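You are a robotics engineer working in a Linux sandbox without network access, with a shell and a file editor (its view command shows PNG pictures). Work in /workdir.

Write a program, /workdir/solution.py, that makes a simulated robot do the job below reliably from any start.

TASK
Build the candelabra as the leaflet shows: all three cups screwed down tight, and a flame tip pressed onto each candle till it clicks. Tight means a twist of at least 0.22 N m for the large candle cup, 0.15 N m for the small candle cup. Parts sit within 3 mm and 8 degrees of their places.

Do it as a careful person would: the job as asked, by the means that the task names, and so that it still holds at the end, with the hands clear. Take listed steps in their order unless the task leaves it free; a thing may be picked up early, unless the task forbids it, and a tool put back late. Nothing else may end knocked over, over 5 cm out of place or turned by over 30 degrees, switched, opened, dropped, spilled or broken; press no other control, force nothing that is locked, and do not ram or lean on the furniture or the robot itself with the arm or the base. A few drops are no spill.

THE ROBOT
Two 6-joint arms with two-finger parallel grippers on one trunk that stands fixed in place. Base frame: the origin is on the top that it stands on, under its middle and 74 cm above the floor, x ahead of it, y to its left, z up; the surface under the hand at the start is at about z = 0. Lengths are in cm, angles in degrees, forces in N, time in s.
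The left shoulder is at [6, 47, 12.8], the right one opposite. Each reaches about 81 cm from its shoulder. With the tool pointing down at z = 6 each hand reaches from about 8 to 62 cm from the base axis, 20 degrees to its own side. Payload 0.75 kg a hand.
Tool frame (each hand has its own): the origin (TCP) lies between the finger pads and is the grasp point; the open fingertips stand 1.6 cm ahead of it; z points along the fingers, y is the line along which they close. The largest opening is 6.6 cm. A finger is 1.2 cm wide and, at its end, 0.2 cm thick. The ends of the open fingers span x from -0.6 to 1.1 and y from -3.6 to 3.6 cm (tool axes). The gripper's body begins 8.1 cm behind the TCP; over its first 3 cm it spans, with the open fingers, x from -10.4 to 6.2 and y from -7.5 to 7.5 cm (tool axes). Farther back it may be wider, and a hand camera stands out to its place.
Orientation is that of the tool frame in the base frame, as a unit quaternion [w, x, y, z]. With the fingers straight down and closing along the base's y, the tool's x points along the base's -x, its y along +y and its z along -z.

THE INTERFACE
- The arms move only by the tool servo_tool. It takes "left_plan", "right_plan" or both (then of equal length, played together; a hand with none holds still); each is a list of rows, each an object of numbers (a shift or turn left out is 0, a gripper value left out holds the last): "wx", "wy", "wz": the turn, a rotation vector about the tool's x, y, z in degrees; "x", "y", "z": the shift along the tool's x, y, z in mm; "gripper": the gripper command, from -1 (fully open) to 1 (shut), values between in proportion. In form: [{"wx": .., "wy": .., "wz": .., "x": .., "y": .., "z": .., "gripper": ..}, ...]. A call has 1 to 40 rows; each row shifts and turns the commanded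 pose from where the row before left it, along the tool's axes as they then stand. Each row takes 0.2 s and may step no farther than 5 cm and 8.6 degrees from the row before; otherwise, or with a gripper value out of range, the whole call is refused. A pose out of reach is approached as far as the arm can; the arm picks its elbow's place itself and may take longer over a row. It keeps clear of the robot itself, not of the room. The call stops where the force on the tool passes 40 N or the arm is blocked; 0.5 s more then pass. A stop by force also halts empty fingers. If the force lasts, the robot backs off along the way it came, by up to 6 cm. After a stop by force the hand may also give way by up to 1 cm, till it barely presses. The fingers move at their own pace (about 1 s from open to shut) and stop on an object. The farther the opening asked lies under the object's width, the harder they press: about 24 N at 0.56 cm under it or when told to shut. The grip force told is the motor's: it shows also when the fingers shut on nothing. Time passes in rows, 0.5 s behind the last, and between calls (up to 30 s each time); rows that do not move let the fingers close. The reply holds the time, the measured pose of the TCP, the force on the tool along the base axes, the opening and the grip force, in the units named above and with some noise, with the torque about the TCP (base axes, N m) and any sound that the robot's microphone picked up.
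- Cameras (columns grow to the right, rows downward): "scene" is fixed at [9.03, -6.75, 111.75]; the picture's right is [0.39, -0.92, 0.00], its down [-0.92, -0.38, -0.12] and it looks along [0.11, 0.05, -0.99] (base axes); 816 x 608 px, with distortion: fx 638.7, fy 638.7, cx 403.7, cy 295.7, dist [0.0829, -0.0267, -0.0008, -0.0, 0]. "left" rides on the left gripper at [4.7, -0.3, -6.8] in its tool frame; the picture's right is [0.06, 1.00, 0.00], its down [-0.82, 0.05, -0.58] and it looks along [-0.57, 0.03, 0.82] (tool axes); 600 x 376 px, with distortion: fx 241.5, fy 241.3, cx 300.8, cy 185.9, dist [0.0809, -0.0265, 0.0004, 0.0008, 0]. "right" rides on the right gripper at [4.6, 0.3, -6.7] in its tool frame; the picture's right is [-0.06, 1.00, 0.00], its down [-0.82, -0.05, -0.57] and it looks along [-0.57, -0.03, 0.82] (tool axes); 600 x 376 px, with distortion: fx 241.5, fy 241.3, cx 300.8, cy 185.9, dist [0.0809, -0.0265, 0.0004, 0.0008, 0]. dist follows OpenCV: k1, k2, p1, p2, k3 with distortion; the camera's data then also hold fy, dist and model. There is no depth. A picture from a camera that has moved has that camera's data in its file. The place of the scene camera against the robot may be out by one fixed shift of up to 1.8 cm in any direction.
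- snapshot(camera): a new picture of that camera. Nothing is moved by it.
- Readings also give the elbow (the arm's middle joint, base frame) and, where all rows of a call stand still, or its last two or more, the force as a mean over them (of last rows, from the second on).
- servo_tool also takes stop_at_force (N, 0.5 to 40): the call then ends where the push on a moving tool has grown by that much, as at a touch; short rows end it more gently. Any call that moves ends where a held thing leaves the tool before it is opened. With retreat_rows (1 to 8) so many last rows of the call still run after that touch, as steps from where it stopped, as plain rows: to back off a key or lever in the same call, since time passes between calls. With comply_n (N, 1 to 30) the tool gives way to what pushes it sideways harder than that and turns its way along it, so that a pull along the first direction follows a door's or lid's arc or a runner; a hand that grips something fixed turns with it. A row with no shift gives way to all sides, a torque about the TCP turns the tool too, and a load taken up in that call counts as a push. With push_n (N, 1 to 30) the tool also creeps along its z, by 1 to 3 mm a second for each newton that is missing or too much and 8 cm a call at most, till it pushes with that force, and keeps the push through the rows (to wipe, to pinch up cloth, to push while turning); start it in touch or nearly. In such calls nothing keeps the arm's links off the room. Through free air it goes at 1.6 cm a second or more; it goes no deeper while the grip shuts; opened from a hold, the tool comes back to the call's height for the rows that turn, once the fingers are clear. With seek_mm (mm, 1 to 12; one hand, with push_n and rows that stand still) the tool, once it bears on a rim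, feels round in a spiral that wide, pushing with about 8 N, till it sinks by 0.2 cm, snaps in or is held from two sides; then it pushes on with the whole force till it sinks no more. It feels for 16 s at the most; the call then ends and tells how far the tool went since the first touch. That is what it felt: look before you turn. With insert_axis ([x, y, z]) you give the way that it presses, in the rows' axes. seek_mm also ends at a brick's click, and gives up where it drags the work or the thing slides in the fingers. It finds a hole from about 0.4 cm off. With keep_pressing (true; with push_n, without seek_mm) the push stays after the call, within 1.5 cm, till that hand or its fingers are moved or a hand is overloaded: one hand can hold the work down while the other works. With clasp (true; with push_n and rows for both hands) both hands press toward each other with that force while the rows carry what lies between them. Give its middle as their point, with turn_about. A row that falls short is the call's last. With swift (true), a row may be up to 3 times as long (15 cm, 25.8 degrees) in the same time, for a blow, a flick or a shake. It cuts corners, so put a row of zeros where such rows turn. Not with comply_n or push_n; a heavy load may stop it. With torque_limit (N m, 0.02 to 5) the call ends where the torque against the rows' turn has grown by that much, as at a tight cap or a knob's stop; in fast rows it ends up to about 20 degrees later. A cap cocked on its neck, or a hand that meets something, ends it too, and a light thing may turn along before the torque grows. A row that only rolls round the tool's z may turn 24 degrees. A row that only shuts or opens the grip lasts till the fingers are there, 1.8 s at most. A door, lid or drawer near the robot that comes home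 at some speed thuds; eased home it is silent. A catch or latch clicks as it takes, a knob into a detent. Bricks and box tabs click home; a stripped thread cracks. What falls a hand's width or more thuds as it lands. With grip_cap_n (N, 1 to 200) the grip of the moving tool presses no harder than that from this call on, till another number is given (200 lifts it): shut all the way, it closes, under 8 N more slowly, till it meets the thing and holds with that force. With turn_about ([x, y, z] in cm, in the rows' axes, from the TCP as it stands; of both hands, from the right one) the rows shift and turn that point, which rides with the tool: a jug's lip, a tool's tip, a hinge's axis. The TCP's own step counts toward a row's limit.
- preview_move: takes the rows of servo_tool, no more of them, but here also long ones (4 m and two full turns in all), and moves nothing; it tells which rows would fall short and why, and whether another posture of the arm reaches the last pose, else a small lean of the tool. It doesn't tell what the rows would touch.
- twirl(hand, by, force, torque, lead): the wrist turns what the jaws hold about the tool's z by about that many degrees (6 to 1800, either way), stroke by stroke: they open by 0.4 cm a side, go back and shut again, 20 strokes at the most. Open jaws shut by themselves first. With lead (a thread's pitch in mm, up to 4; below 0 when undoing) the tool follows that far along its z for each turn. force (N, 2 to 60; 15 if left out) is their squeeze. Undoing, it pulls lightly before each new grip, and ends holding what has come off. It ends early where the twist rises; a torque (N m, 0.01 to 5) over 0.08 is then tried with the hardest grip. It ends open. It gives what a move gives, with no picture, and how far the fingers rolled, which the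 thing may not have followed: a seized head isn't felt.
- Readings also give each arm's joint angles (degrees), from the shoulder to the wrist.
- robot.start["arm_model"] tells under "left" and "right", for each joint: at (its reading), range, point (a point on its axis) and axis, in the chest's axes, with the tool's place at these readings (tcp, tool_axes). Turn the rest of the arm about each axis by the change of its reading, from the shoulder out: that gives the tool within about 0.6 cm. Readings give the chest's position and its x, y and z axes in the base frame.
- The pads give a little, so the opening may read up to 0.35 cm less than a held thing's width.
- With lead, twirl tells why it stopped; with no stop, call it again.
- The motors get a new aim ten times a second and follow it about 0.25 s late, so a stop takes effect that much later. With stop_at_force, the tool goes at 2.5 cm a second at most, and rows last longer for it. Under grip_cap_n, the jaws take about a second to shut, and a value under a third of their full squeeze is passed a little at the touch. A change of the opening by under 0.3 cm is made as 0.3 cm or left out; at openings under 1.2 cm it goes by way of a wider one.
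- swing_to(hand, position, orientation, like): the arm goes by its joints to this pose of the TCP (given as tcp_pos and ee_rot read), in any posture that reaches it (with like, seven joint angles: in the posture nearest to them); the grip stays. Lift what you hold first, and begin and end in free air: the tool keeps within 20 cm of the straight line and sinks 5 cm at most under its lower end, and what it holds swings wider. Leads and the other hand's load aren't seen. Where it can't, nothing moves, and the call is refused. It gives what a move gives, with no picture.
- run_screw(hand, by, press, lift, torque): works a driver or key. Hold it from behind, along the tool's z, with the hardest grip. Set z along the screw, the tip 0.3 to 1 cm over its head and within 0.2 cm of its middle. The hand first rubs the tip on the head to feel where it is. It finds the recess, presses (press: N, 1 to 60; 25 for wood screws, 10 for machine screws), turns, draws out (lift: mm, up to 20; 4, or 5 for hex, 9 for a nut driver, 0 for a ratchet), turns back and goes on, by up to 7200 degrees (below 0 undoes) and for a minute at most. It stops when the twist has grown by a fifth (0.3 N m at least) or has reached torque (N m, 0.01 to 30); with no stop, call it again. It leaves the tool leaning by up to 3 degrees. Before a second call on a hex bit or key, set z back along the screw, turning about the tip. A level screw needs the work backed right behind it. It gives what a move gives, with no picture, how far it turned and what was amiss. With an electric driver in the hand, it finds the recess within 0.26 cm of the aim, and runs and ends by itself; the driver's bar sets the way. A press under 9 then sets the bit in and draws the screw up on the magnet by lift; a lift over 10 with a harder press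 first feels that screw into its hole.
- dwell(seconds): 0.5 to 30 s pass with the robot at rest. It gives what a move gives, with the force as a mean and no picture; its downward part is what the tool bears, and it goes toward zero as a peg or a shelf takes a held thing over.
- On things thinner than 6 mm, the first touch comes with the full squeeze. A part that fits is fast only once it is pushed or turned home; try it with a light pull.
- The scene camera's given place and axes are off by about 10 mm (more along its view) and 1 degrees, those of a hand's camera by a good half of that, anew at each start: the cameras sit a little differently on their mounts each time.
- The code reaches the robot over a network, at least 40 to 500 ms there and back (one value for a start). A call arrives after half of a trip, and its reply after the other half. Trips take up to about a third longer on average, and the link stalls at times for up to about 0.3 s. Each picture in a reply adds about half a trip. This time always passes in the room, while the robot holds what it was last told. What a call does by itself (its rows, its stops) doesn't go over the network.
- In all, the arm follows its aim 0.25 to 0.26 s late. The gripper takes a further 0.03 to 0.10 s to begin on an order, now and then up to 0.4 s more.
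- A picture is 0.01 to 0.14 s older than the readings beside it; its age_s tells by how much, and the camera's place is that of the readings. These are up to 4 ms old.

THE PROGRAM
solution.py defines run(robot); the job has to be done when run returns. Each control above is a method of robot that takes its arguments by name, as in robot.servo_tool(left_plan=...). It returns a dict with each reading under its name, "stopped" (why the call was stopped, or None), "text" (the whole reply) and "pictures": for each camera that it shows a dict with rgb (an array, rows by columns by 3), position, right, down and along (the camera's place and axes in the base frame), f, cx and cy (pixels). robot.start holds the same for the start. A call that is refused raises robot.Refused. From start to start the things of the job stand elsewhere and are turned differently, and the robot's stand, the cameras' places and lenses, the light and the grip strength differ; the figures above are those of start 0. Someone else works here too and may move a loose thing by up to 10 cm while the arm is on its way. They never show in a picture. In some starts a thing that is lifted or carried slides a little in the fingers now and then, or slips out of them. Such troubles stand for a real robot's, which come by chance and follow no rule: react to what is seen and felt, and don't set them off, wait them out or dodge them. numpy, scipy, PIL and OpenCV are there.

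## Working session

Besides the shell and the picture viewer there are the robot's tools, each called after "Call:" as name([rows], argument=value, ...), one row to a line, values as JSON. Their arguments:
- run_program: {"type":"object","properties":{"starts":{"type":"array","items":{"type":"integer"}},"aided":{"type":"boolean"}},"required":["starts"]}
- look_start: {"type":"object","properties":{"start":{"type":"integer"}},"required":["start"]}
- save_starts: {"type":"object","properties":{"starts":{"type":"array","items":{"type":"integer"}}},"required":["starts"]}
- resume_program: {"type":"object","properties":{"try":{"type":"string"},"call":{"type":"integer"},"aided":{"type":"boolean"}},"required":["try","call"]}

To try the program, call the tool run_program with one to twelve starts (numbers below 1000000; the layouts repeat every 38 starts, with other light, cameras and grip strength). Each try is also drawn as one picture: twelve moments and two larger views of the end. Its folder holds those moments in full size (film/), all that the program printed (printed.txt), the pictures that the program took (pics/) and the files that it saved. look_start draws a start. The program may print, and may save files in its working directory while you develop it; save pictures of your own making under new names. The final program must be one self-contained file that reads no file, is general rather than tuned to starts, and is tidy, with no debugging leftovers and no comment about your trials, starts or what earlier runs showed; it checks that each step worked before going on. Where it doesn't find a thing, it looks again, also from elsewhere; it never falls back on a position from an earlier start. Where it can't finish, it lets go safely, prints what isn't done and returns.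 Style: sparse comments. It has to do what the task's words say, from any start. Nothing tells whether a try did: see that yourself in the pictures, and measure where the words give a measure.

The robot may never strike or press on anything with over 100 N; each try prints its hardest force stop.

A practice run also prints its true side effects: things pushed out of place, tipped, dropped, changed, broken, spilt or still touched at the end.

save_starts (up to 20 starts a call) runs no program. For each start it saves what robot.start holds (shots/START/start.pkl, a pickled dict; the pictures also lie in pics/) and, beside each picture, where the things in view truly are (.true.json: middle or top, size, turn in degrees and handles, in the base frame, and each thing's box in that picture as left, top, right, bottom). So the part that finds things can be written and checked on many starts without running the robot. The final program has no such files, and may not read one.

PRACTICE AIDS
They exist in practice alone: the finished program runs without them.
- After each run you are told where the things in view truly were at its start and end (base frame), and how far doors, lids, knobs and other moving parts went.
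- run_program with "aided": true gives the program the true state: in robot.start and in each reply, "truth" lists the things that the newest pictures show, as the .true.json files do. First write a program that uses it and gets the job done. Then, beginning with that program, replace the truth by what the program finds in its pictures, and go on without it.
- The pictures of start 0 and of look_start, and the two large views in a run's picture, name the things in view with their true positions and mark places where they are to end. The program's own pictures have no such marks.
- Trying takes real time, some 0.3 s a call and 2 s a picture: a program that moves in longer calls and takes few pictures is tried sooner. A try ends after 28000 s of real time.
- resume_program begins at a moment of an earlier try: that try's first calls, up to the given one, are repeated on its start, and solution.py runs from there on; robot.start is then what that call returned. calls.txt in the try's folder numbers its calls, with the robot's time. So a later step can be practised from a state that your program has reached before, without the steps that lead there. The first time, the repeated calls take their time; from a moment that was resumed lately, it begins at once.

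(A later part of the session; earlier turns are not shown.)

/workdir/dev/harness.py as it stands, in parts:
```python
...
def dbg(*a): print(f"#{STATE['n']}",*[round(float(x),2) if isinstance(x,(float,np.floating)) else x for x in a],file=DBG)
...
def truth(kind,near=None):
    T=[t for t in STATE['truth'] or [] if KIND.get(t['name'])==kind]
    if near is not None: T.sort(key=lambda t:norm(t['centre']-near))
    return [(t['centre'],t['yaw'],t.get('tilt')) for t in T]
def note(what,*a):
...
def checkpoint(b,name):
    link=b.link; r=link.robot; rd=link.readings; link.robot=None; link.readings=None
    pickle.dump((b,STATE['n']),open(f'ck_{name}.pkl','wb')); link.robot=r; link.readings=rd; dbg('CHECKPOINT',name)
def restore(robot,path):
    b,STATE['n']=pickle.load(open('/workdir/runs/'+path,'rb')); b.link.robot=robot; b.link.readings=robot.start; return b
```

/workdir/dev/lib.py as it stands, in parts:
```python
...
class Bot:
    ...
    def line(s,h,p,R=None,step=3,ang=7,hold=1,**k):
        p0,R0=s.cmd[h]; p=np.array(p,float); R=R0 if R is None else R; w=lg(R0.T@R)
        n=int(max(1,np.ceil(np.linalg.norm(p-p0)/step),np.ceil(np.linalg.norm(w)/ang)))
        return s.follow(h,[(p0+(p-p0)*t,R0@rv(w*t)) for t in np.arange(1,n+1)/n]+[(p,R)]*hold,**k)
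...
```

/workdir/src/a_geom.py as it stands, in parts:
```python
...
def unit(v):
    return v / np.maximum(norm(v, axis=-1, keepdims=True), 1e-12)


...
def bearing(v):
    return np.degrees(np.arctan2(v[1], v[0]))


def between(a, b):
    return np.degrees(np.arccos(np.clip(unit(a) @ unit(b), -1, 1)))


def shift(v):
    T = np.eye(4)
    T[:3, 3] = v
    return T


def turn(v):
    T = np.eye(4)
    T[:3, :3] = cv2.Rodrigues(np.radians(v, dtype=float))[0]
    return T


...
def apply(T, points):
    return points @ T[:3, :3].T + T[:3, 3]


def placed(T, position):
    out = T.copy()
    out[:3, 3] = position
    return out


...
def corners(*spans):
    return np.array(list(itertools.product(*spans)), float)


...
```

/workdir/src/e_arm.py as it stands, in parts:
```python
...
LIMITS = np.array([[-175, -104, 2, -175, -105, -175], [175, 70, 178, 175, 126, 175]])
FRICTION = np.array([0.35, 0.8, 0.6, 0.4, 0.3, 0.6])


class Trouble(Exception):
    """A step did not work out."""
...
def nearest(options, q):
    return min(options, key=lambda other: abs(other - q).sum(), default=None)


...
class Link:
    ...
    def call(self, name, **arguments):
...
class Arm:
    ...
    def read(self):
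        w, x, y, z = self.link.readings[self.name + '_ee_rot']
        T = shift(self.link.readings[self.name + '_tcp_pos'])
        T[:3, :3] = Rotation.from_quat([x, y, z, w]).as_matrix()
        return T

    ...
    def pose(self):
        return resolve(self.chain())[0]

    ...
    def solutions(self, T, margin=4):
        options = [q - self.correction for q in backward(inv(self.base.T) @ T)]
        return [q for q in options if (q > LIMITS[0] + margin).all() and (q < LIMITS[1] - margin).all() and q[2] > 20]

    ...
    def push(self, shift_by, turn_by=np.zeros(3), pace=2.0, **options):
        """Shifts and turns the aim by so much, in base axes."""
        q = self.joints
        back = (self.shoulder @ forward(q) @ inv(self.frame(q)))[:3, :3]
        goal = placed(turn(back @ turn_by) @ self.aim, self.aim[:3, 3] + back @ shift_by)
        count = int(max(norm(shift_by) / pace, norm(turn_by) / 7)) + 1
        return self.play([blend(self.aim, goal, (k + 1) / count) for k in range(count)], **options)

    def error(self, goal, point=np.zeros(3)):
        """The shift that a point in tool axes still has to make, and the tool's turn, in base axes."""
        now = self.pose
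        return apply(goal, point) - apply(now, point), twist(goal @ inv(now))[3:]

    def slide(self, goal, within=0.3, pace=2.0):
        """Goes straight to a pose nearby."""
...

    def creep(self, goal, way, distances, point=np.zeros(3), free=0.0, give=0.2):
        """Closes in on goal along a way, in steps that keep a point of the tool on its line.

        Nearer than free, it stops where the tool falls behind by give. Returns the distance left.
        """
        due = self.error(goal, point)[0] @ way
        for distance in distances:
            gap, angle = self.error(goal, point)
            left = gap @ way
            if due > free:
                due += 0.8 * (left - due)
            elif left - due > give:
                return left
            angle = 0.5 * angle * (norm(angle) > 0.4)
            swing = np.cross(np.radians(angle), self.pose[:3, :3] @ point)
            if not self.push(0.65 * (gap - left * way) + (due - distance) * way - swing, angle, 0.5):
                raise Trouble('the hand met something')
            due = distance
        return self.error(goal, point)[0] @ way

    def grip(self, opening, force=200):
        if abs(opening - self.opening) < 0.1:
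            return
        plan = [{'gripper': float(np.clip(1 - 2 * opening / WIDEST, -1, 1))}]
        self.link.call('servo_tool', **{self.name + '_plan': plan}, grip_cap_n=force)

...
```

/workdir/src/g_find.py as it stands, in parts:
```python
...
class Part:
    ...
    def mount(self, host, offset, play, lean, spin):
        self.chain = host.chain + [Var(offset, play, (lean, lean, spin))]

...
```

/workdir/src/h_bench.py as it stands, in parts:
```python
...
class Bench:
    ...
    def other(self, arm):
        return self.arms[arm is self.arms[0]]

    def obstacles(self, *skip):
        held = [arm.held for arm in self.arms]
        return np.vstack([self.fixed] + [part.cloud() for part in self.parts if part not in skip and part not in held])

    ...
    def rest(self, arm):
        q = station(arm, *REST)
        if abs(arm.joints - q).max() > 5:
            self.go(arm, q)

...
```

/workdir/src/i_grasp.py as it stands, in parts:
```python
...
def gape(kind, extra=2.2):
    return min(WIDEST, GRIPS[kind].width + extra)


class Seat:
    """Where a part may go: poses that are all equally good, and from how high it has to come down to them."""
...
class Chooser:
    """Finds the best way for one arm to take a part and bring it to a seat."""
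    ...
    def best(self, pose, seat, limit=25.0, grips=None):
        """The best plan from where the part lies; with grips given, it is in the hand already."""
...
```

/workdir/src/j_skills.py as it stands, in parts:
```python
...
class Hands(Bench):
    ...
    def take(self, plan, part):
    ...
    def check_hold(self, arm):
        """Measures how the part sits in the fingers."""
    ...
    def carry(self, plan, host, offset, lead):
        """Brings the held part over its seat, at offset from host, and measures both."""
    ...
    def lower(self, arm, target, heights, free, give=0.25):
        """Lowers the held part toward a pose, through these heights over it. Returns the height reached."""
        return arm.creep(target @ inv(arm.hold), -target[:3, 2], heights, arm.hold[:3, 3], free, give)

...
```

```bash
cd /workdir; cat src/i_grasp.py src/j_skills.py; cat dev/core.py dev/harness.py dev/show.py; cat solution.py; cat runs/014_start18/solution.py
```

```text
# ---------------------------------------------------------------- choosing how to hold a part

# Per kind: the point between the pads, the width there, how far the fingertips pass it, and their best tilt from its axis.
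Grip = collections.namedtuple('Grip', 'point width depth tilt')
GRIPS = {'foot': Grip(17 * Z, 0.78, 0.9, 30), 'vase': Grip(2.5 * Z, 3.76, 0.7, 45), 'bead': Grip(1.05 * Z, 3.2, 0.5, 30),
         'hub': Grip(1.6 * Z, 5.4, 0.7, 30), 'upper column': Grip(3.3 * Z, 2.1, 0.7, 30),
         'large pan': Grip(0.78 * Z, 5.8, 0.4, 20), 'small pan': Grip(0.78 * Z, 4.6, 0.4, 20),
         'large cup': Grip(2.4 * Z, 3.3, 0.8, 0), 'small cup': Grip(2.4 * Z, 2.7, 0.8, 0),
         'arm': Grip(STUD * X + 4.69 * Z, 1.8, 0.4, 60), 'candle': Grip(4.8 * Z, 2.0, 0.7, 30),
         'flame': Grip(1.1 * Z, 1.5, 0.6, 20)}
TILTS = (0, 15, 25, 35, 45, 55, 65, 80)
SPINS = [turn(Z * angle) for angle in range(0, 360, 15)]
STANDOFF = 6


def grasp(kind, heading, tilt, roll):
    """The tool's pose in the part's frame."""
    pad = np.array([0.3 * (tilt > 0), 0, 1.6 - GRIPS[kind].depth])
    return shift(GRIPS[kind].point) @ pointing(heading, tilt, roll) @ shift(-pad)


def gape(kind, extra=2.2):
    return min(WIDEST, GRIPS[kind].width + extra)


class Seat:
    """Where a part may go: poses that are all equally good, and from how high it has to come down to them."""

    def __init__(self, poses, lead=0.0, fall=0.0, tilts=TILTS):
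        self.poses, self.lead, self.fall, self.tilts = poses, lead, fall, tilts


class Plan:
    def __init__(self, cost, arm, grip, pick, pose, put, fall):
        self.cost, self.arm, self.grip, self.pick, self.pose, self.put, self.fall = cost, arm, grip, pick, pose, put, fall


class Chooser:
    """Finds the best way for one arm to take a part and bring it to a seat."""

    def __init__(self, arm, kind, points):
        self.arm, self.kind, self.memory = arm, kind, {}
        self.open = Space(arm, points, gape(kind))
        self.narrow = Space(arm, points, gape(kind, 1.0))
        self.itself = Space(arm, CLOUDS[kind] + 50 * Z, gape(kind))

    def recall(self, method, T, *more):
        key = (method.__name__, *more, *T.round(2).ravel())
        if key not in self.memory:
            self.memory[key] = method(T, *more)
        return self.memory[key]

    def posture(self, T, rise):
        """The strain and the joints for a tool pose, with room to draw back and to rise."""
        options = []
        for q in self.arm.solutions(T) if T[2, 2] < 0.1 else []:
            near = [nearest(self.arm.solutions(P), q) for P in (T @ shift(-STANDOFF * Z), shift(rise * Z) @ T)]
            if all(p is not None and p[4] * q[4] > 0 and abs(p - q).max() < 45 for p in near):
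                options.append((max(map(strain, near + [q])) + 1.5 * (q[4] < 0) + (q[3] / 100) ** 2, q))
        return min(options, key=first, default=(np.inf, None))

    def crowding(self, space, poses, q):
        least = np.full(2, 9.0)
        for T in poses:
            least = np.minimum(least, space.gaps(T))
            if least[0] < 0.12 or least[1] < 0.6:
                return np.inf
        return np.inf if space.forearm_gap(q) < 1.5 else 0.4 / (least[0] + 0.3) + 1.5 / (least[1] + 0.3)

    def fits(self, grip):
        return all(min(self.itself.gaps(shift(50 * Z) @ grip @ shift(-d * Z))) > 0.15 for d in (0, 1.5, 3))

    def taking(self, T):
        poses = [T @ shift(-d * Z) for d in (0, 2, 4, STANDOFF)] + [shift(4 * Z) @ T]
        return self.crowding(self.open, poses, self.recall(self.posture, T, 4)[1])

    def putting(self, T, rise, most):
        """The crowding on the way down, and how far the part has to be left to slide by itself."""
        q = self.recall(self.posture, T, rise)[1]
        for fall in np.arange(0, most + 0.1, 1.0):
            low = shift(fall * Z) @ T
            poses = [low @ shift(-d * Z) for d in (0, 2, 4)] + [shift(h * Z) @ T for h in np.arange(fall + 2, rise, 2.5)]
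            cost = self.crowding(self.narrow, poses, q)
            if cost < np.inf:
                return cost + 0.6 * fall, fall
        return np.inf, 0

    def best(self, pose, seat, limit=25.0, grips=None):
        """The best plan from where the part lies; with grips given, it is in the hand already."""
        rise, pairs = seat.lead + 2.5, []
        for tilt, grip in grips or [(tilt, grasp(self.kind, heading, tilt, roll)) for tilt in seat.tilts
                                    for heading in range(0, 360, 15) for roll in (0, 180)]:
            cost = 0 if grips else 0.6 * self.recall(self.posture, pose @ grip, 4)[0] + ((tilt - GRIPS[self.kind].tilt) / 25) ** 2
            if cost < limit:
                pairs += [(cost + self.recall(self.posture, goal @ grip, rise)[0], grip, goal) for goal in seat.poses]
        plan = None
        for cost, grip, goal in sorted(pairs, key=first):
            if cost + 0.5 > limit:
                break
            if not grips:
                cost += self.recall(self.taking, pose @ grip) if self.recall(self.fits, grip) else np.inf
            if cost < limit:
                extra, fall = self.recall(self.putting, goal @ grip, rise, seat.fall)
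                if cost + extra < limit:
                    limit = cost + extra
                    plan = Plan(limit, self.arm, grip, self.recall(self.posture, pose @ grip, 4)[1], goal,
                                self.recall(self.posture, goal @ grip, rise)[1], fall)
        return plan
# ---------------------------------------------------------------- taking and fitting parts

CLOSE = (14, 11, 8, 6, 4, 3, 2, 1.5, 1.5)


class Hands(Bench):
    def near(self, point, within, *skip):
        held = [arm.held for arm in self.arms]
        return [p for p in self.parts if p not in skip and p not in held and norm(p.cloud() - point, axis=1).min() < within]

    def resight(self, arm, part):
        """Looks at a loose part. Returns its pose as this arm will meet it, or None if it is not there."""
        sight, before = self.look(arm), part.pose
        part.lay(before)
        with spreads(sight.hand[-1:], 2):
            score = settle(part, [sight], CLOSE, self.near(part.centre, 8, part))
        note('resight', part.kind, score, sight, part)
        if score < 0.45:
            part.lay(before)
            return None
        felt = resolve(sight.hand[:-1])[0] @ inv(resolve(sight.hand)[0]) @ part.pose
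        part.ground()
        return felt

    def take(self, plan, part):
        arm, size = plan.arm, GRIPS[part.kind].width
        arm.grip(WIDEST)
        self.go(arm, nearest(arm.solutions(part.pose @ plan.grip @ shift(-STANDOFF * Z)), plan.pick))
        for distances in ((4.5, 3), (2, 1.2, 0.6, 0.2, 0, 0)):
            expected = part.centre
            felt = self.resight(arm, part)
            if felt is None or norm(part.centre - expected) > 1.5:
                raise Trouble(f'the {part.kind} is not where it was')
            goal = felt @ plan.grip
            arm.grip(gape(part.kind))
            left = arm.creep(goal, goal[:3, 2], distances, 1.0 * Z, free=0, give=0.5)
        note('reached', left, arm.error(goal))
        arm.grip(0)
        if abs(arm.opening - size) > 0.5:
            raise Trouble(f'the fingers missed the {part.kind}')
        arm.held, arm.hold = part, inv(plan.grip)
        goal = shift(4 * Z) @ goal
        arm.creep(goal, Z, (3.7, 3.3, 2.7, 1.5, 0))
        self.check_hold(arm)

    def held_body(self, sight, var):
        return Body(SHAPES[sight.arm.held.kind], sight.hand + var)

    def hold_links(self, arm):
        point = GRIPS[arm.held.kind].point
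        spin = 2 * (arm.held.kind in ('hub', 'arm'))
        return [Var(arm.hold @ shift(point), 0.3, (1, 1, spin)), shift(-point)]

    def check_hold(self, arm):
        """Measures how the part sits in the fingers."""
        if abs(arm.opening - GRIPS[arm.held.kind].width) > 0.5:
            raise Trouble(f'the {arm.held.kind} slipped out of the fingers')
        sight, links = self.look(arm), self.hold_links(arm)
        view = sight.showing([self.held_body(sight, links)])
        fit = Fit([view], (25, 20, 16) + CLOSE)
        note('hold', arm, fit.score(), view, twist(inv(links[0].prior) @ links[0].T))
        arm.hold = resolve(links)[0]

    def viewpoints(self, arm, hover, point):
        """Two tool poses near hover from which the camera sees a point past the part that it holds."""
        sight, space = arm.last_sight, Space(arm, self.obstacles(), load=arm.load())
        patch, options = point + ring(0.7, 0, 0.8), []
        for offset in np.vstack([ring(2, 0, 1.5), ring(3.5, 0.5, 2.3)]):
            T = shift(offset) @ hover
            view = copy.copy(sight)
            view.chain = [T, arm.mount]
            view.bodies = [Body(fingers(arm.opening), [T], 0.2), Body(SHAPES[arm.held.kind], [T, arm.hold], 0.2)]
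            q = nearest(arm.solutions(T), arm.joints)
            if q is not None and min(space.gaps(T)) > 0.7:
                seen = view.sees(patch) & view.inside(view.project(patch), 25)
                options.append((seen.mean() - 0.03 * norm(offset) - 0.1 * strain(q), T, point - view.pose[:3, 3]))
        pairs = [(a[0] + b[0] + min(between(a[2], b[2]), 25) / 25, a[1], b[1]) for a, b in itertools.combinations(options, 2)]
        return max(pairs, key=first)[1:] if pairs else [hover]

    def gauge(self, arm, sights, host, point):
        """Fits the held part and the work round a point to some sights, all as this arm meets them."""
        links, work = self.hold_links(arm), [p for p in self.near(point, 6) if p.chain[0] is host.chain[0]]
        bodies = [part.body() for part in work]
        for var in {link for part in work for link in part.chain if isinstance(link, Var)}:
            var.prior = var.T
        views = [sight.showing(bodies + [self.held_body(sight, links)]) for sight in sights]
        with spreads([sight.hand[-1] for sight in sights], 0.1):
            fit = Fit(views, CLOSE)
        arm.hold = resolve(links)[0]
        note('gauge', arm, fit, views, host, point, links)
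        return fit

    def carry(self, plan, host, offset, lead):
        """Brings the held part over its seat, at offset from host, and measures both."""
        arm = plan.arm
        hover = shift((lead + 2.5) * Z) @ host.pose @ offset @ inv(arm.hold)
        self.go(arm, nearest(arm.solutions(hover), plan.put))
        entry, sights = apply(host.pose @ offset, lead * Z), []
        for T in self.viewpoints(arm, hover, entry):
            arm.slide(T)
            sights.append(self.look(arm))
        self.gauge(arm, sights, host, entry)
        return sights

    def lower(self, arm, target, heights, free, give=0.25):
        """Lowers the held part toward a pose, through these heights over it. Returns the height reached."""
        return arm.creep(target @ inv(arm.hold), -target[:3, 2], heights, arm.hold[:3, 3], free, give)

    def release(self, arm, back=4.0):
        arm.grip(gape(arm.held.kind, 1.0))
        arm.held = None
        goal = arm.pose @ shift(-back * Z)
        arm.creep(goal, -goal[:3, 2], np.linspace(back, 0, 5)[1:])
import glob,os,sys
os.environ.setdefault('OPENBLAS_NUM_THREADS','1')
for _f in sorted(glob.glob('/workdir/src/[a-z]_*.py')):
    exec(compile(open(_f).read(),_f,'exec'),globals())
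import pickle,time
from sheet import sheet,lab
np.set_printoptions(precision=2,suppress=True,linewidth=220)
def campose(pic):
    u,_,vt=np.linalg.svd(np.column_stack([pic['right'],pic['down'],pic['along']])); T=shift(pic['position']); T[:3,:3]=u@vt; return T
def readpose(st,h):
    q=st[h+'_ee_rot']; T=shift(st[h+'_tcp_pos']); T[:3,:3]=Rotation.from_quat([q[1],q[2],q[3],q[0]]).as_matrix(); return T
COL=[(255,0,0),(0,255,0),(255,0,255),(255,255,0),(0,0,255),(255,255,255)]*9
def overlay(s,bodies=None,k=3,box=None,pad=15,gamma=1,size=None):
    bodies=[b for b in s.bodies if b.margin is None] if bodies is None else bodies
    U=[s.project(apply(b.pose,s.outline(b,None if b in s.bodies else s.bodies)[:,:3])) for b in bodies]; A=np.vstack(U+[np.zeros((0,2))]); w,h=s.size
    if box is None and not len(A): box=(0,0,w,h)
    x0,y0,x1,y1=box or (int(max(0,A[:,0].min()-pad)),int(max(0,A[:,1].min()-pad)),int(min(w,A[:,0].max()+pad)),int(min(h,A[:,1].max()+pad)))
    if size: k=size/max(x1-x0,y1-y0)
    im=cv2.resize((255*(s.rgb[y0:y1,x0:x1,::-1]/255.)**gamma).astype(np.uint8),None,fx=k,fy=k,interpolation=cv2.INTER_CUBIC)
    for u,c in zip(U,COL):
        for x,y in ((u-[x0,y0]+.5)*k-.5): cv2.circle(im,(int(round(x)),int(round(y))),1 if k>2.2 else 0,c,-1)
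    return im
KIND={'candelabra foot':'foot','vase column':'vase','column bead':'bead','arm hub':'hub','upper column':'upper column','large drip pan':'large pan','small drip pan':'small pan','battery candle':'candle','large candle cup':'large cup','small candle cup':'small cup','flame tip':'flame','candle arm':'arm'}
import sys; sys.path.insert(0,'/workdir/dev')
from core import *
import core,traceback,io
LOG=[]; STATE=dict(truth=None,n=0,k=0,keep=True); DBG=open('debug.txt','w',buffering=1)
def dbg(*a): print(f"#{STATE['n']}",*[round(float(x),2) if isinstance(x,(float,np.floating)) else x for x in a],file=DBG)
_call=Link.call
def call(self,name,**k):
    r=_call(self,name,**k); STATE['n']+=1
    if r.get('truth'): STATE['truth']=r['truth']
    if r['stopped']: dbg('STOP',name,r['stopped'])
    for key in r:
        if 'sound' in key or 'heard' in key: dbg('SOUND',key,r[key])
    STATE['last']=r
    if name=='snapshot' and STATE['keep']: LOG.append(dict(n=STATE['n'],cam=k['camera'],pic=r['pictures'][k['camera']],state={a:b for a,b in self.readings.items() if a not in('pictures','text','truth')},truth=r.get('truth')))
    return r
Link.call=call
def save(robot): pickle.dump(dict(start=robot.start,log=LOG),open('log.pkl','wb'))
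def pic(name,ims):
    sheet(ims,min(3,len(ims)),f"n{STATE['n']:04d}_{name.replace(' ','_')}.jpg")
def truth(kind,near=None):
    T=[t for t in STATE['truth'] or [] if KIND.get(t['name'])==kind]
    if near is not None: T.sort(key=lambda t:norm(t['centre']-near))
    return [(t['centre'],t['yaw'],t.get('tilt')) for t in T]
def note(what,*a):
    if what=='resight':
        kind,score,sight,part=a; dbg(what,kind,score,part.centre,twist(sight.hand[-1].T)); pic('see_'+kind,[overlay(sight,[part.body()],k=1,box=(0,0,600,376))])
    elif what=='hold':
        arm,score,view,d=a; dbg(what,arm.held.kind,score,'open',arm.opening,d); pic('hold_'+arm.held.kind,[overlay(view,k=1.5,box=(0,0,600,376))])
    elif what=='gauge':
        arm,fit,views,host,point,links=a
        dbg(what,arm.held.kind,[round(float(fit.score(b)),2) for b in views[-1].bodies if b.margin is None],'hold',twist(inv(links[0].prior)@links[0].T),'foot',twist(inv(host.chain[0].prior)@host.chain[0].T),'doubt',10*fit.doubt(host.chain,views[-1].hand+links,point))
        pic('gauge_'+arm.held.kind,[overlay(v,k=1.5,box=(100,0,500,376)) for v in views])
    else: dbg(what,*a)
core.note=note
def checkpoint(b,name):
    link=b.link; r=link.robot; rd=link.readings; link.robot=None; link.readings=None
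    pickle.dump((b,STATE['n']),open(f'ck_{name}.pkl','wb')); link.robot=r; link.readings=rd; dbg('CHECKPOINT',name)
def restore(robot,path):
    b,STATE['n']=pickle.load(open('/workdir/runs/'+path,'rb')); b.link.robot=robot; b.link.readings=robot.start; return b
import sys,glob; sys.path.insert(0,'/workdir/dev')
from sheet import *
fs=[f for p in sys.argv[2:] for f in sorted(glob.glob(f'/workdir/runs/{sys.argv[1]}/n*{p}*.jpg'))]
ims=[]
for f in fs:
    im=cv2.imread(f); k=420/im.shape[0]; ims.append(lab(cv2.resize(im,None,fx=k,fy=k,interpolation=cv2.INTER_AREA),f.split('/')[-1]))
rows=[[]]
for im in ims:
    if sum(i.shape[1] for i in rows[-1])+im.shape[1]>1900 and rows[-1]: rows.append([])
    rows[-1].append(im)
sheet([np.hstack(r) for r in rows],1)
import sys; sys.path.insert(0,'/workdir/dev')
from harness import *
def run(robot):
    try:
        STATE['keep']=False; b=restore(robot,'014_start18/ck_vase.pkl'); rng=np.random.default_rng(1); R=[]
        P=np.array([.3,0,2.])
        for a,head,tilt,pos in ((b.arms[1],120,45,(22,-8,24)),(b.arms[1],70,0,(26,-18,21)),(b.arms[0],-75,35,(22,-2,24))):
            b.rest(b.other(a)); G=placed(pointing(head,tilt),pos); b.go(a,max(a.solutions(shift(3*Z)@G),key=lambda q:q[4]))
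            C=shift(apply(G,P)); q0=nearest(a.solutions(G),a.joints)
            def at(w,d): return shift(d*Z)@C@turn(w*d)@inv(C)@G
            W=unit(rng.normal(size=(200,3)))*1.8
            w=max(W,key=lambda w:(abs(nearest(a.solutions(at(w,1)),q0)-q0)/[.35,.45,.45,.5,.5,.01]).min()); dbg(w,nearest(a.solutions(at(w,1)),q0)-q0)
            for trial in range(6):
                step,gain,rows_n=[(.3,.5,1),(.3,.5,1),(.2,.5,1),(.2,.5,1),(.3,.5,3),(.3,.5,3)][trial]
                a.slide(shift(ring(2.5,3,1)[rng.integers(15)])@G); a.slide(at(w,9*step)); rows=[]
                prev=9*step
                for d in np.arange(8,-2,-1)*step:
                    gap,ang=a.error(at(w,prev),P); g=.8 if d>5.5*step else gain
                    gap2,ang2=a.error(at(w,d),P)
                    dp=gap2-(1-g)*gap; da=ang2-(1-.5*g)*ang
                    sw=np.cross(np.radians(da),a.pose[:3,:3]@P); v=dp-sw
                    a.push(v,da,norm(v)/(rows_n-.5)); prev=d
                    qa=nearest(backward(inv(a.shoulder)@a.aim),a.joints); qr=nearest(backward(inv(a.shoulder)@a.read),a.joints)
                    rows.append(np.r_[10*(a.error(G,P)[0]+d*Z),qa-qr,qr,qa])
                R.append(np.array(rows))
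        pickle.dump(R,open('R.pkl','wb'))
    except Exception: dbg(traceback.format_exc()); print('failed')
import sys; sys.path.insert(0,'/workdir/dev')
from harness import *
def run(robot):
    try:
        STATE['keep']=False; b=restore(robot,'013_start18/ck_foot.pkl'); foot=b.parts[0]
        foot.chain=[Var(foot.pose@shift(15*Z),(.4,.4,.1),(.3,.3,0)),shift(-15*Z)]
        for kind,z,fall in (('vase',3,5),('bead',7.8,4),('hub',9.8,3),('upper column',12.55,0),('large pan',18.15,0)):
            part=[p for p in b.parts if p.kind==kind][0]; lead=19.7-z
            spins=SPINS if kind!='hub' else [turn(Z*(a-bearing(foot.pose[:,0]))) for a in (-10,0,10,170,180,190)]
            seat=Seat([foot.pose@shift(z*Z)@s for s in spins],lead,fall)
            plan=min(filter(None,[Chooser(a,kind,b.obstacles(part)).best(part.pose,seat) for a in b.arms]),key=lambda p:p.cost); a=plan.arm
            dbg('PLAN',kind,a.name,plan.cost,between(-plan.grip[:3,2],Z),plan.fall,plan.pick,plan.put)
            b.rest(b.other(a)); b.take(plan,part); offset=inv(foot.pose)@plan.pose
            b.carry(plan,foot,offset,lead); target=foot.pose@offset
            left=b.lower(a,target,lead+np.array([2,1.4,1,.7,.45,.25]),0); dbg('above',left-lead,a.error(target@inv(a.hold),a.hold[:3,3]),truth(kind),truth('foot'))
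            left=b.lower(a,target,lead+np.array([.1,-.1,-.3,-.5,-.8]),99); dbg('in',left-lead,a.error(target@inv(a.hold),a.hold[:3,3]),truth(kind),truth('foot'),b.link.readings[a.name+'_force'])
            if left>lead-.5: b.check_hold(a); break
            left=b.lower(a,target,np.r_[np.arange(lead-1.5,plan.fall+.6,-.8),plan.fall+.3,plan.fall+.1],99,.4); dbg('down',left,a.error(target@inv(a.hold),a.hold[:3,3]),truth(kind),truth('foot'),b.link.readings[a.name+'_force'])
            b.release(a); part.mount(foot,offset,.02,.2,4); dbg(truth(kind),truth('foot'))
            b.link.call('dwell',seconds=.5); checkpoint(b,kind.replace(' ','_'))
    except Exception: dbg(traceback.format_exc()); print('failed')
```

```bash
cd /workdir; ls runs; cat runs/013_start18/solution.py
```

```text
002_start1
004_start1
005_start1
006_start1
006_start115
006_start39
006_start77
007_start2
008_start14
008_start2
009_start2
010_start2
011_start1
011_start2
011_start3
011_start40
012_start10
012_start18
012_start27
012_start3
012_start32
012_start39
013_start18
014_start18
015_start18
016_start18
import sys; sys.path.insert(0,'/workdir/dev')
from harness import *
def run(robot):
    try:
        b=Hands(robot); b.survey(); [p.ground() for p in b.parts]; save(robot); STATE['keep']=False
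        b.link.call('dwell',seconds=.5); checkpoint(b,'survey')
        foot=b.parts[0]
        seat=Seat([shift((22,-8,0))@s for s in SPINS])
        plan=min(filter(None,[Chooser(a,'foot',b.obstacles(foot)).best(foot.pose,seat) for a in b.arms]),key=lambda p:p.cost); a=plan.arm
        b.take(plan,foot); dbg(truth('foot'),a.pose@a.hold,b.link.readings[a.name+'_force'])
        b.go(a,nearest(a.solutions(shift(4*Z)@plan.pose@inv(a.hold)),plan.put)); b.check_hold(a); dbg(truth('foot'),a.pose@a.hold)
        dbg('left',b.lower(a,plan.pose,(3,2,1.3,.8,.4,.1,-.1,-.3,-.5),.8)); dbg(truth('foot'),a.pose@a.hold)
        b.release(a); foot.lay(plan.pose); dbg(truth('foot')); b.rest(a)
        b.link.call('dwell',seconds=.5); checkpoint(b,'foot')
    except Exception: dbg(traceback.format_exc()); print('failed')
```

View /workdir/start0/pics/000_scene.png

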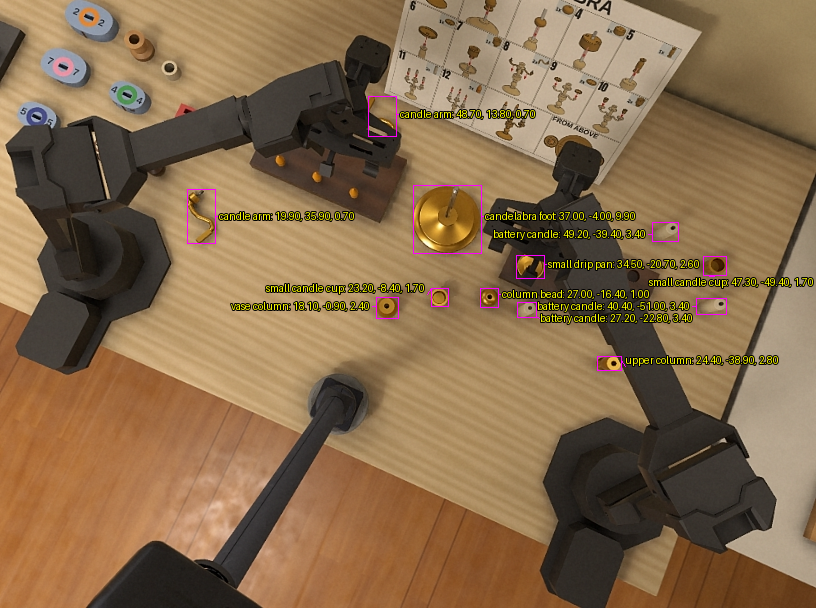

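```bash
cd /workdir; python - <<'E'
import re
p='src/e_arm.py'; s=open(p).read()
a=s.index("    def creep("); b=s.index("    def grip(")
s=s[:a]+'''    def sway(self, goal, way, point):
        """A turn per cm of approach that keeps every joint moving, so that none sticks and lags."""
        centre = shift(apply(goal, point))
        moves = [np.eye(4), shift(-way)] + [centre @ turn(axis) @ inv(centre) for axis in (X, Y, Z)]
        postures = [nearest(self.solutions(M @ goal, -20), self.joints) for M in moves]
        if any(q is None for q in postures):
            return np.zeros(3)
        rates = np.array(postures[1:]) - postures[0]
        return SWAYS[abs(rates[0] + SWAYS @ rates[1:])[:, :5].min(1).argmax()]

    def creep(self, goal, way, distances, point=np.zeros(3), free=0.0, give=0.3, sway=np.zeros(3), leak=0.0):
        """Closes in on goal along a way, in steps that keep a point of the tool on its line.

        Nearer than free, it stops where the tool falls behind by give. Returns the distance left.
        """
        due = self.error(goal, point)[0] @ way
        for count, distance in enumerate(distances):
            gap, angle = self.error(goal, point)
            left, gain = gap @ way, 0.8 if count < 3 else 0.5
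            if due <= free and left - due > give:
                return left
            angle = 0.5 * gain * (angle + sway * due) + sway * (distance - due)
            due += (gain if due > free else -0.0) * 0
            ahead = due - distance + (left - due) * (gain if due > free else -leak)
            swing = np.cross(np.radians(angle), self.pose[:3, :3] @ point)
            if not self.push(gain * (gap - left * way) + ahead * way - swing, angle, 0.5):
                raise Trouble('the hand met something')
            due = distance
        return self.error(goal, point)[0] @ way

'''+s[b:]
open(p,'w').write(s)
E
cat runs/013_start18/debug.txt | head -20; cat runs/014_start18/debug.txt
```

```text
#50 CHECKPOINT survey
#52 resight foot 0.81 [28.07 -1.72  9.86] [ 0.01  0.    0.03  0.02 -0.26 -0.01]
#56 resight foot 0.82 [28.02 -1.66  9.85] [ 0.03  0.    0.06 -0.03 -0.15  0.01]
#62 reached 0.01 (array([ 0.01, -0.06,  0.02]), array([ 0.12,  0.24, -0.25]))
#69 hold foot 0.85 open 0.73 [ 0.13 -0.22  0.12 -2.65 -1.51  0.01]
#69 [([28.4, -2.1, 13.4], 121.0, 1)] [[ 0.99  0.11 -0.01 28.27]
 [-0.11  0.99  0.02 -2.43]
 [ 0.01 -0.02  1.    3.45]
 [ 0.    0.    0.    1.  ]] [-3.3, 7.6, -19.2]
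#71 hold foot 0.85 open 0.73 [ 0.02 -0.04 -0.02  0.26  0.18  0.  ]
#71 [([22.4, -7.6, 14.0], 113.0, 1)] [[ 0.97  0.26  0.   22.1 ]
 [-0.26  0.97 -0.01 -7.64]
 [-0.01  0.01  1.    4.12]
 [ 0.    0.    0.    1.  ]]
#79 left 0.03
#79 [([22.1, -7.8, 9.9], 112.0, 1)] [[ 0.96  0.26 -0.   21.97]
 [-0.26  0.96  0.01 -8.2 ]
 [ 0.01 -0.01  1.    0.03]
 [ 0.    0.    0.    1.  ]]
#84 [([22.1, -7.7, 9.9], 112.0, 0)]
#86 PLAN vase right 3.26 55.0 0.0 [ 49.54  51.55  62.34  56.74  23.63 -67.65] [  44.89   28.94   99.17   53.72   78.52 -127.74]
#88 resight vase 0.83 [45.79 10.83  2.4 ] [ 0.05 -0.    0.04  0.01 -0.06 -0.02]
#92 resight vase 0.78 [45.82 10.77  2.4 ] [ 0.09 -0.    0.07  0.01  0.   -0.01]
#98 reached 0.03 (array([-0.03,  0.02, -0.02]), array([-0.18, -0.1 ,  0.4 ]))
#105 hold vase 0.7 open 3.67 [ 0.01  0.02 -0.04  0.33 -0.51 -0.05]
#112 gauge vase [0.75, 0.65] hold [-0.   -0.01 -0.    0.15 -0.12 -2.74] foot [-0.19  0.07  0.1  -0.   -0.01 -0.  ] doubt [2.63 0.83 0.24]
#118 above 0.35 (array([ -0.15,  -0.12, -17.05]), array([-0.45,  0.46,  0.06])) [([22.2, -7.7, 22.4], -121.0, 1)] [([22.1, -7.7, 9.9], 112.0, 0)]
#123 in -0.83 (array([  0.05,  -0.05, -15.87]), array([-0.18,  0.07, -0.29])) [([22.0, -7.7, 21.2], -121.0, 0)] [([22.1, -7.7, 9.9], 112.0, 0)] [1.4, 1.0, 3.5]
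#132 down 9.29 (array([ 0.02, -0.03, -9.29]), array([-0.2 , -0.06,  0.06])) [([22.0, -7.8, 14.7], -121.0, 0)] [([22.1, -7.7, 9.9], 113.0, 0)] [2.3, 6.3, 5.6]
#137 [([22.1, -7.7, 5.4], -124.0, 0)] [([22.1, -7.7, 9.9], 113.0, 0)]
#138 CHECKPOINT vase
#138 PLAN bead right 3.37 45.0 0.0 [108.    15.57 128.13 -60.73  53.78 134.13] [  49.66   27.68   87.17   39.8    88.02 -123.22]
#142 resight bead 0.79 [ 10.07 -11.98   1.  ] [ 0.05 -0.    0.05  0.    0.05 -0.  ]
#146 resight bead 0.72 [ 10.05 -12.     1.  ] [ 0.06 -0.    0.06  0.01  0.01 -0.01]
#152 reached 0.04 (array([ 0.02,  0.03, -0.04]), array([-0.14, -0.19, -0.21]))
#159 hold bead 0.46 open 3.04 [-0.14 -0.07  0.03 -3.23  3.16 -0.02]
#166 gauge bead [0.73, 0.56] hold [ 0.02 -0.01  0.01 -1.15  2.85 -0.15] foot [-0.   -0.04 -0.02  0.02 -0.01 -0.  ] doubt [3.09 0.85 0.32]
#172 above 0.3 (array([ -0.07,  -0.18, -12.2 ]), array([-0.43,  0.19, -0.26])) [([22.0, -7.6, 21.0], 1.0, 7)] [([22.1, -7.7, 9.9], 113.0, 0)]
#175 in 0.12 (array([  0.01,  -0.18, -12.02]), array([-0.81, -0.28,  0.15])) [([21.9, -7.6, 20.8], 1.0, 8)] [([22.1, -7.7, 9.9], 113.0, 0)] [6.9, 8.0, 7.0]
#176 hold bead 0.61 open 3.04 [-0.01 -0.01  0.   -0.88 -0.12  0.  ]
```

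```bash
cd /workdir; python - <<'E'
p='src/e_arm.py'; s=open(p).read()
a=s.index("    def creep("); b=s.index("    def grip(")
s=s[:a]+'''    def creep(self, goal, way, distances, point=np.zeros(3), free=0.0, give=0.3, sway=np.zeros(3), leak=0.0):
        """Closes in on goal along a way, in steps that keep a point of the tool on its line.

        Nearer than free, it stops where the tool falls behind by give. Returns the distance left.
        """
        due = self.error(goal, point)[0] @ way
        for count, distance in enumerate(distances):
            gap, angle = self.error(goal, point)
            left, gain = gap @ way, 0.8 if count < 3 else 0.55
            if due <= free and left - due > give:
                return left
            ahead = due - distance + (left - due) * (gain if due > free else leak)
            angle = 0.5 * gain * (angle + sway * due) + sway * (distance - due)
            swing = np.cross(np.radians(angle), self.pose[:3, :3] @ point)
            if not self.push(gain * (gap - left * way) + ahead * way - swing, angle, 0.5):
                raise Trouble('the hand met something')
            note('creep', self, goal, point, way, distance)
            due = distance
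        return self.error(goal, point)[0] @ way

'''+s[b:]
s=s.replace("""FRICTION = np.array([0.35, 0.8, 0.6, 0.4, 0.3, 0.6])
""","""FRICTION = np.array([0.35, 0.8, 0.6, 0.4, 0.3, 0.6])
SWAYS = 1.8 * unit(corners(*[range(-2, 3)] * 3))
""")
open(p,'w').write(s)

p='src/j_skills.py'; s=open(p).read()
a=s.index("    def lower(")
s=s[:a]+'''    def lower(self, arm, target, heights, free, give=0.3, leak=0.0):
        """Lowers the held part toward a pose, through these heights over it. Returns the height reached."""
        return arm.creep(target @ inv(arm.hold), -target[:3, 2], heights, arm.hold[:3, 3], free, give, leak=leak)

    def enter(self, arm, mouth, depth=0.8):
        """Brings the held part down to the pose where it meets its seat, and tries to go on. Returns how far it went in."""
        goal, point, way = mouth @ inv(arm.hold), arm.hold[:3, 3], -mouth[:3, 2]
        sway = arm.sway(goal, way, point)
        arm.slide(shift(-2.5 * way) @ placed(turn(2.5 * sway) @ mouth, mouth[:3, 3]) @ inv(arm.hold))
        heights = np.r_[2.15, 1.8, 1.5, np.arange(1.2, -depth - 0.01, -0.25)]
        return -arm.creep(goal, way, heights, point, 0.3, 0.4, sway)

    def release(self, arm, back=4.0):
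        arm.grip(gape(arm.held.kind, 1.0))
        arm.held = None
        goal = arm.pose @ shift(-back * Z)
        arm.creep(goal, -goal[:3, 2], np.linspace(back, 0, 5)[1:])
'''
open(p,'w').write(s)
p='dev/harness.py'; s=open(p).read()
s=s.replace("    else: dbg(what,*a)","""    elif what=='creep':
        arm,goal,point,way,d=a
        if STATE.get('creep'):
            gap,ang=arm.error(goal,point); l=gap@way; dbg('   creep',d,'left',l,'lat mm',10*(gap-l*way),'ang',ang,arm.link.readings[arm.name+'_force'])
    else: dbg(what,*a)""")
s=s.replace("""    for key in r:
        if 'sound' in key or 'heard' in key: dbg('SOUND',key,r[key])""","""    for key in r:
        if 'sound' in key or 'heard' in key: dbg('SOUND',key,r[key])
    if any(w in r.get('text','') for w in ('sound','heard','click','thud','crack')): dbg('TEXT',[l for l in r['text'].split('\\n') if any(w in l for w in ('sound','heard','click','thud','crack'))])""")
open(p,'w').write(s)
E
cat > solution.py <<'E'
import sys; sys.path.insert(0,'/workdir/dev')
from harness import *
def run(robot):
    try:
        STATE['keep']=False; b=restore(robot,'014_start18/ck_vase.pkl'); foot=b.parts[0]
        for kind,z,fall in (('bead',7.8,4),('hub',9.8,3),('upper column',12.55,0),('large pan',18.15,0)):
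            part=[p for p in b.parts if p.kind==kind][0]; lead=19.7-z
            spins=SPINS if kind!='hub' else [turn(Z*(a-bearing(foot.pose[:,0]))) for a in (-10,0,10,170,180,190)]
            seat=Seat([foot.pose@shift(z*Z)@s for s in spins],lead,fall)
            plan=min(filter(None,[Chooser(a,kind,b.obstacles(part)).best(part.pose,seat) for a in b.arms]),key=lambda p:p.cost); a=plan.arm
            dbg('PLAN',kind,a.name,plan.cost,between(-plan.grip[:3,2],Z),plan.fall,plan.pick,plan.put)
            b.rest(b.other(a)); b.take(plan,part); offset=inv(foot.pose)@plan.pose
            b.carry(plan,foot,offset,lead); target=foot.pose@offset
            for trial in range(3):
                STATE['creep']=True; went=b.enter(a,target@shift(lead*Z)); STATE['creep']=False
                dbg('in',went,truth(kind),truth('foot'))
                if went>.45: break
                b.lower(a,target,[lead+1,lead+2],0); b.check_hold(a)
            else: break
            left=b.lower(a,target,np.r_[np.arange(lead-1.5,plan.fall+.6,-.8),plan.fall+.3,plan.fall+.15],99,.7,.3); dbg('down',left,a.error(target@inv(a.hold),a.hold[:3,3]),truth(kind),truth('foot'),b.link.readings[a.name+'_force'])
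            b.release(a); part.mount(foot,offset,.02,.2,4); dbg(truth(kind),truth('foot'))
            b.link.call('dwell',seconds=.5); checkpoint(b,kind.replace(' ','_'))
    except Exception: dbg(traceback.format_exc()); print('failed')
E
```

```text
(no output)
```

Call:
resume_program(try="014_start18", call=138, aided=true)

```text
start 18: the program ran to its end; ended at 344 s after 75 calls; force stops 0; side effects: cd bead is still touched; picture: runs/017_start18/film.png
truly, at the start (base frame, cm): candelabra foot middle [28.2, -1.6, 9.9], turned 121.0 degrees; vase column middle [46.0, 10.9, 2.4], turned 178.0 degrees; column bead middle [10.2, -11.8, 1.0], turned -161.0 degrees; arm hub middle [23.5, 30.1, 1.4], turned 133.0 degrees; upper column middle [52.5, -32.0, 2.8], turned 100.0 degrees; large drip pan middle [35.1, -26.0, 2.6], turned -90.0 degrees; candle arm middle [10.2, 28.3, 0.7], turned -51.0 degrees; small drip pan middle [35.1, -34.5, 2.6], turned -90.0 degrees; candle arm middle [35.8, 15.7, 2.7], turned 150.0 degrees; small drip pan middle [35.1, -17.5, 2.6], turned -90.0 degrees; battery candle middle [39.0, -44.3, 3.4], turned -51.0 degrees; battery candle middle [49.5, -38.3, 3.4], turned -158.0 degrees; battery candle middle [14.3, -27.3, 3.4], turned 142.0 degrees; large candle cup middle [17.1, 12.6, 1.7], turned -109.0 degrees; small candle cup middle [18.1, -19.3, 1.7], turned -80.0 degrees; small candle cup middle [21.5, -45.1, 1.7], turned 165.0 degrees
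truly, at the end (base frame, cm): candelabra foot middle [22.1, -7.7, 9.9], turned 113.0 degrees; vase column middle [22.1, -7.7, 5.4], turned -124.0 degrees; column bead middle [22.3, -8.1, 22.7], turned 12.0 degrees; arm hub middle [23.5, 30.1, 1.4], turned 133.0 degrees; upper column middle [52.5, -32.0, 2.8], turned 100.0 degrees; large drip pan middle [35.1, -26.0, 2.6], turned -90.0 degrees; candle arm middle [10.2, 28.3, 0.7], turned -51.0 degrees; candle arm middle [35.8, 15.7, 2.7], turned 150.0 degrees; battery candle middle [39.0, -44.3, 3.4], turned -51.0 degrees; battery candle middle [49.5, -38.3, 3.4], turned -158.0 degrees; battery candle middle [14.3, -27.3, 3.4], turned 142.0 degrees; large candle cup middle [17.1, 12.6, 1.7], turned -109.0 degrees; small candle cup middle [18.1, -19.3, 1.7], turned -80.0 degrees; small candle cup middle [21.5, -45.1, 1.7], turned 165.0 degrees; flame tip middle [32.4, 34.2, 3.7], turned -89.0 degrees; flame tip middle [32.6, 27.2, 3.7], turned -89.0 degrees
```

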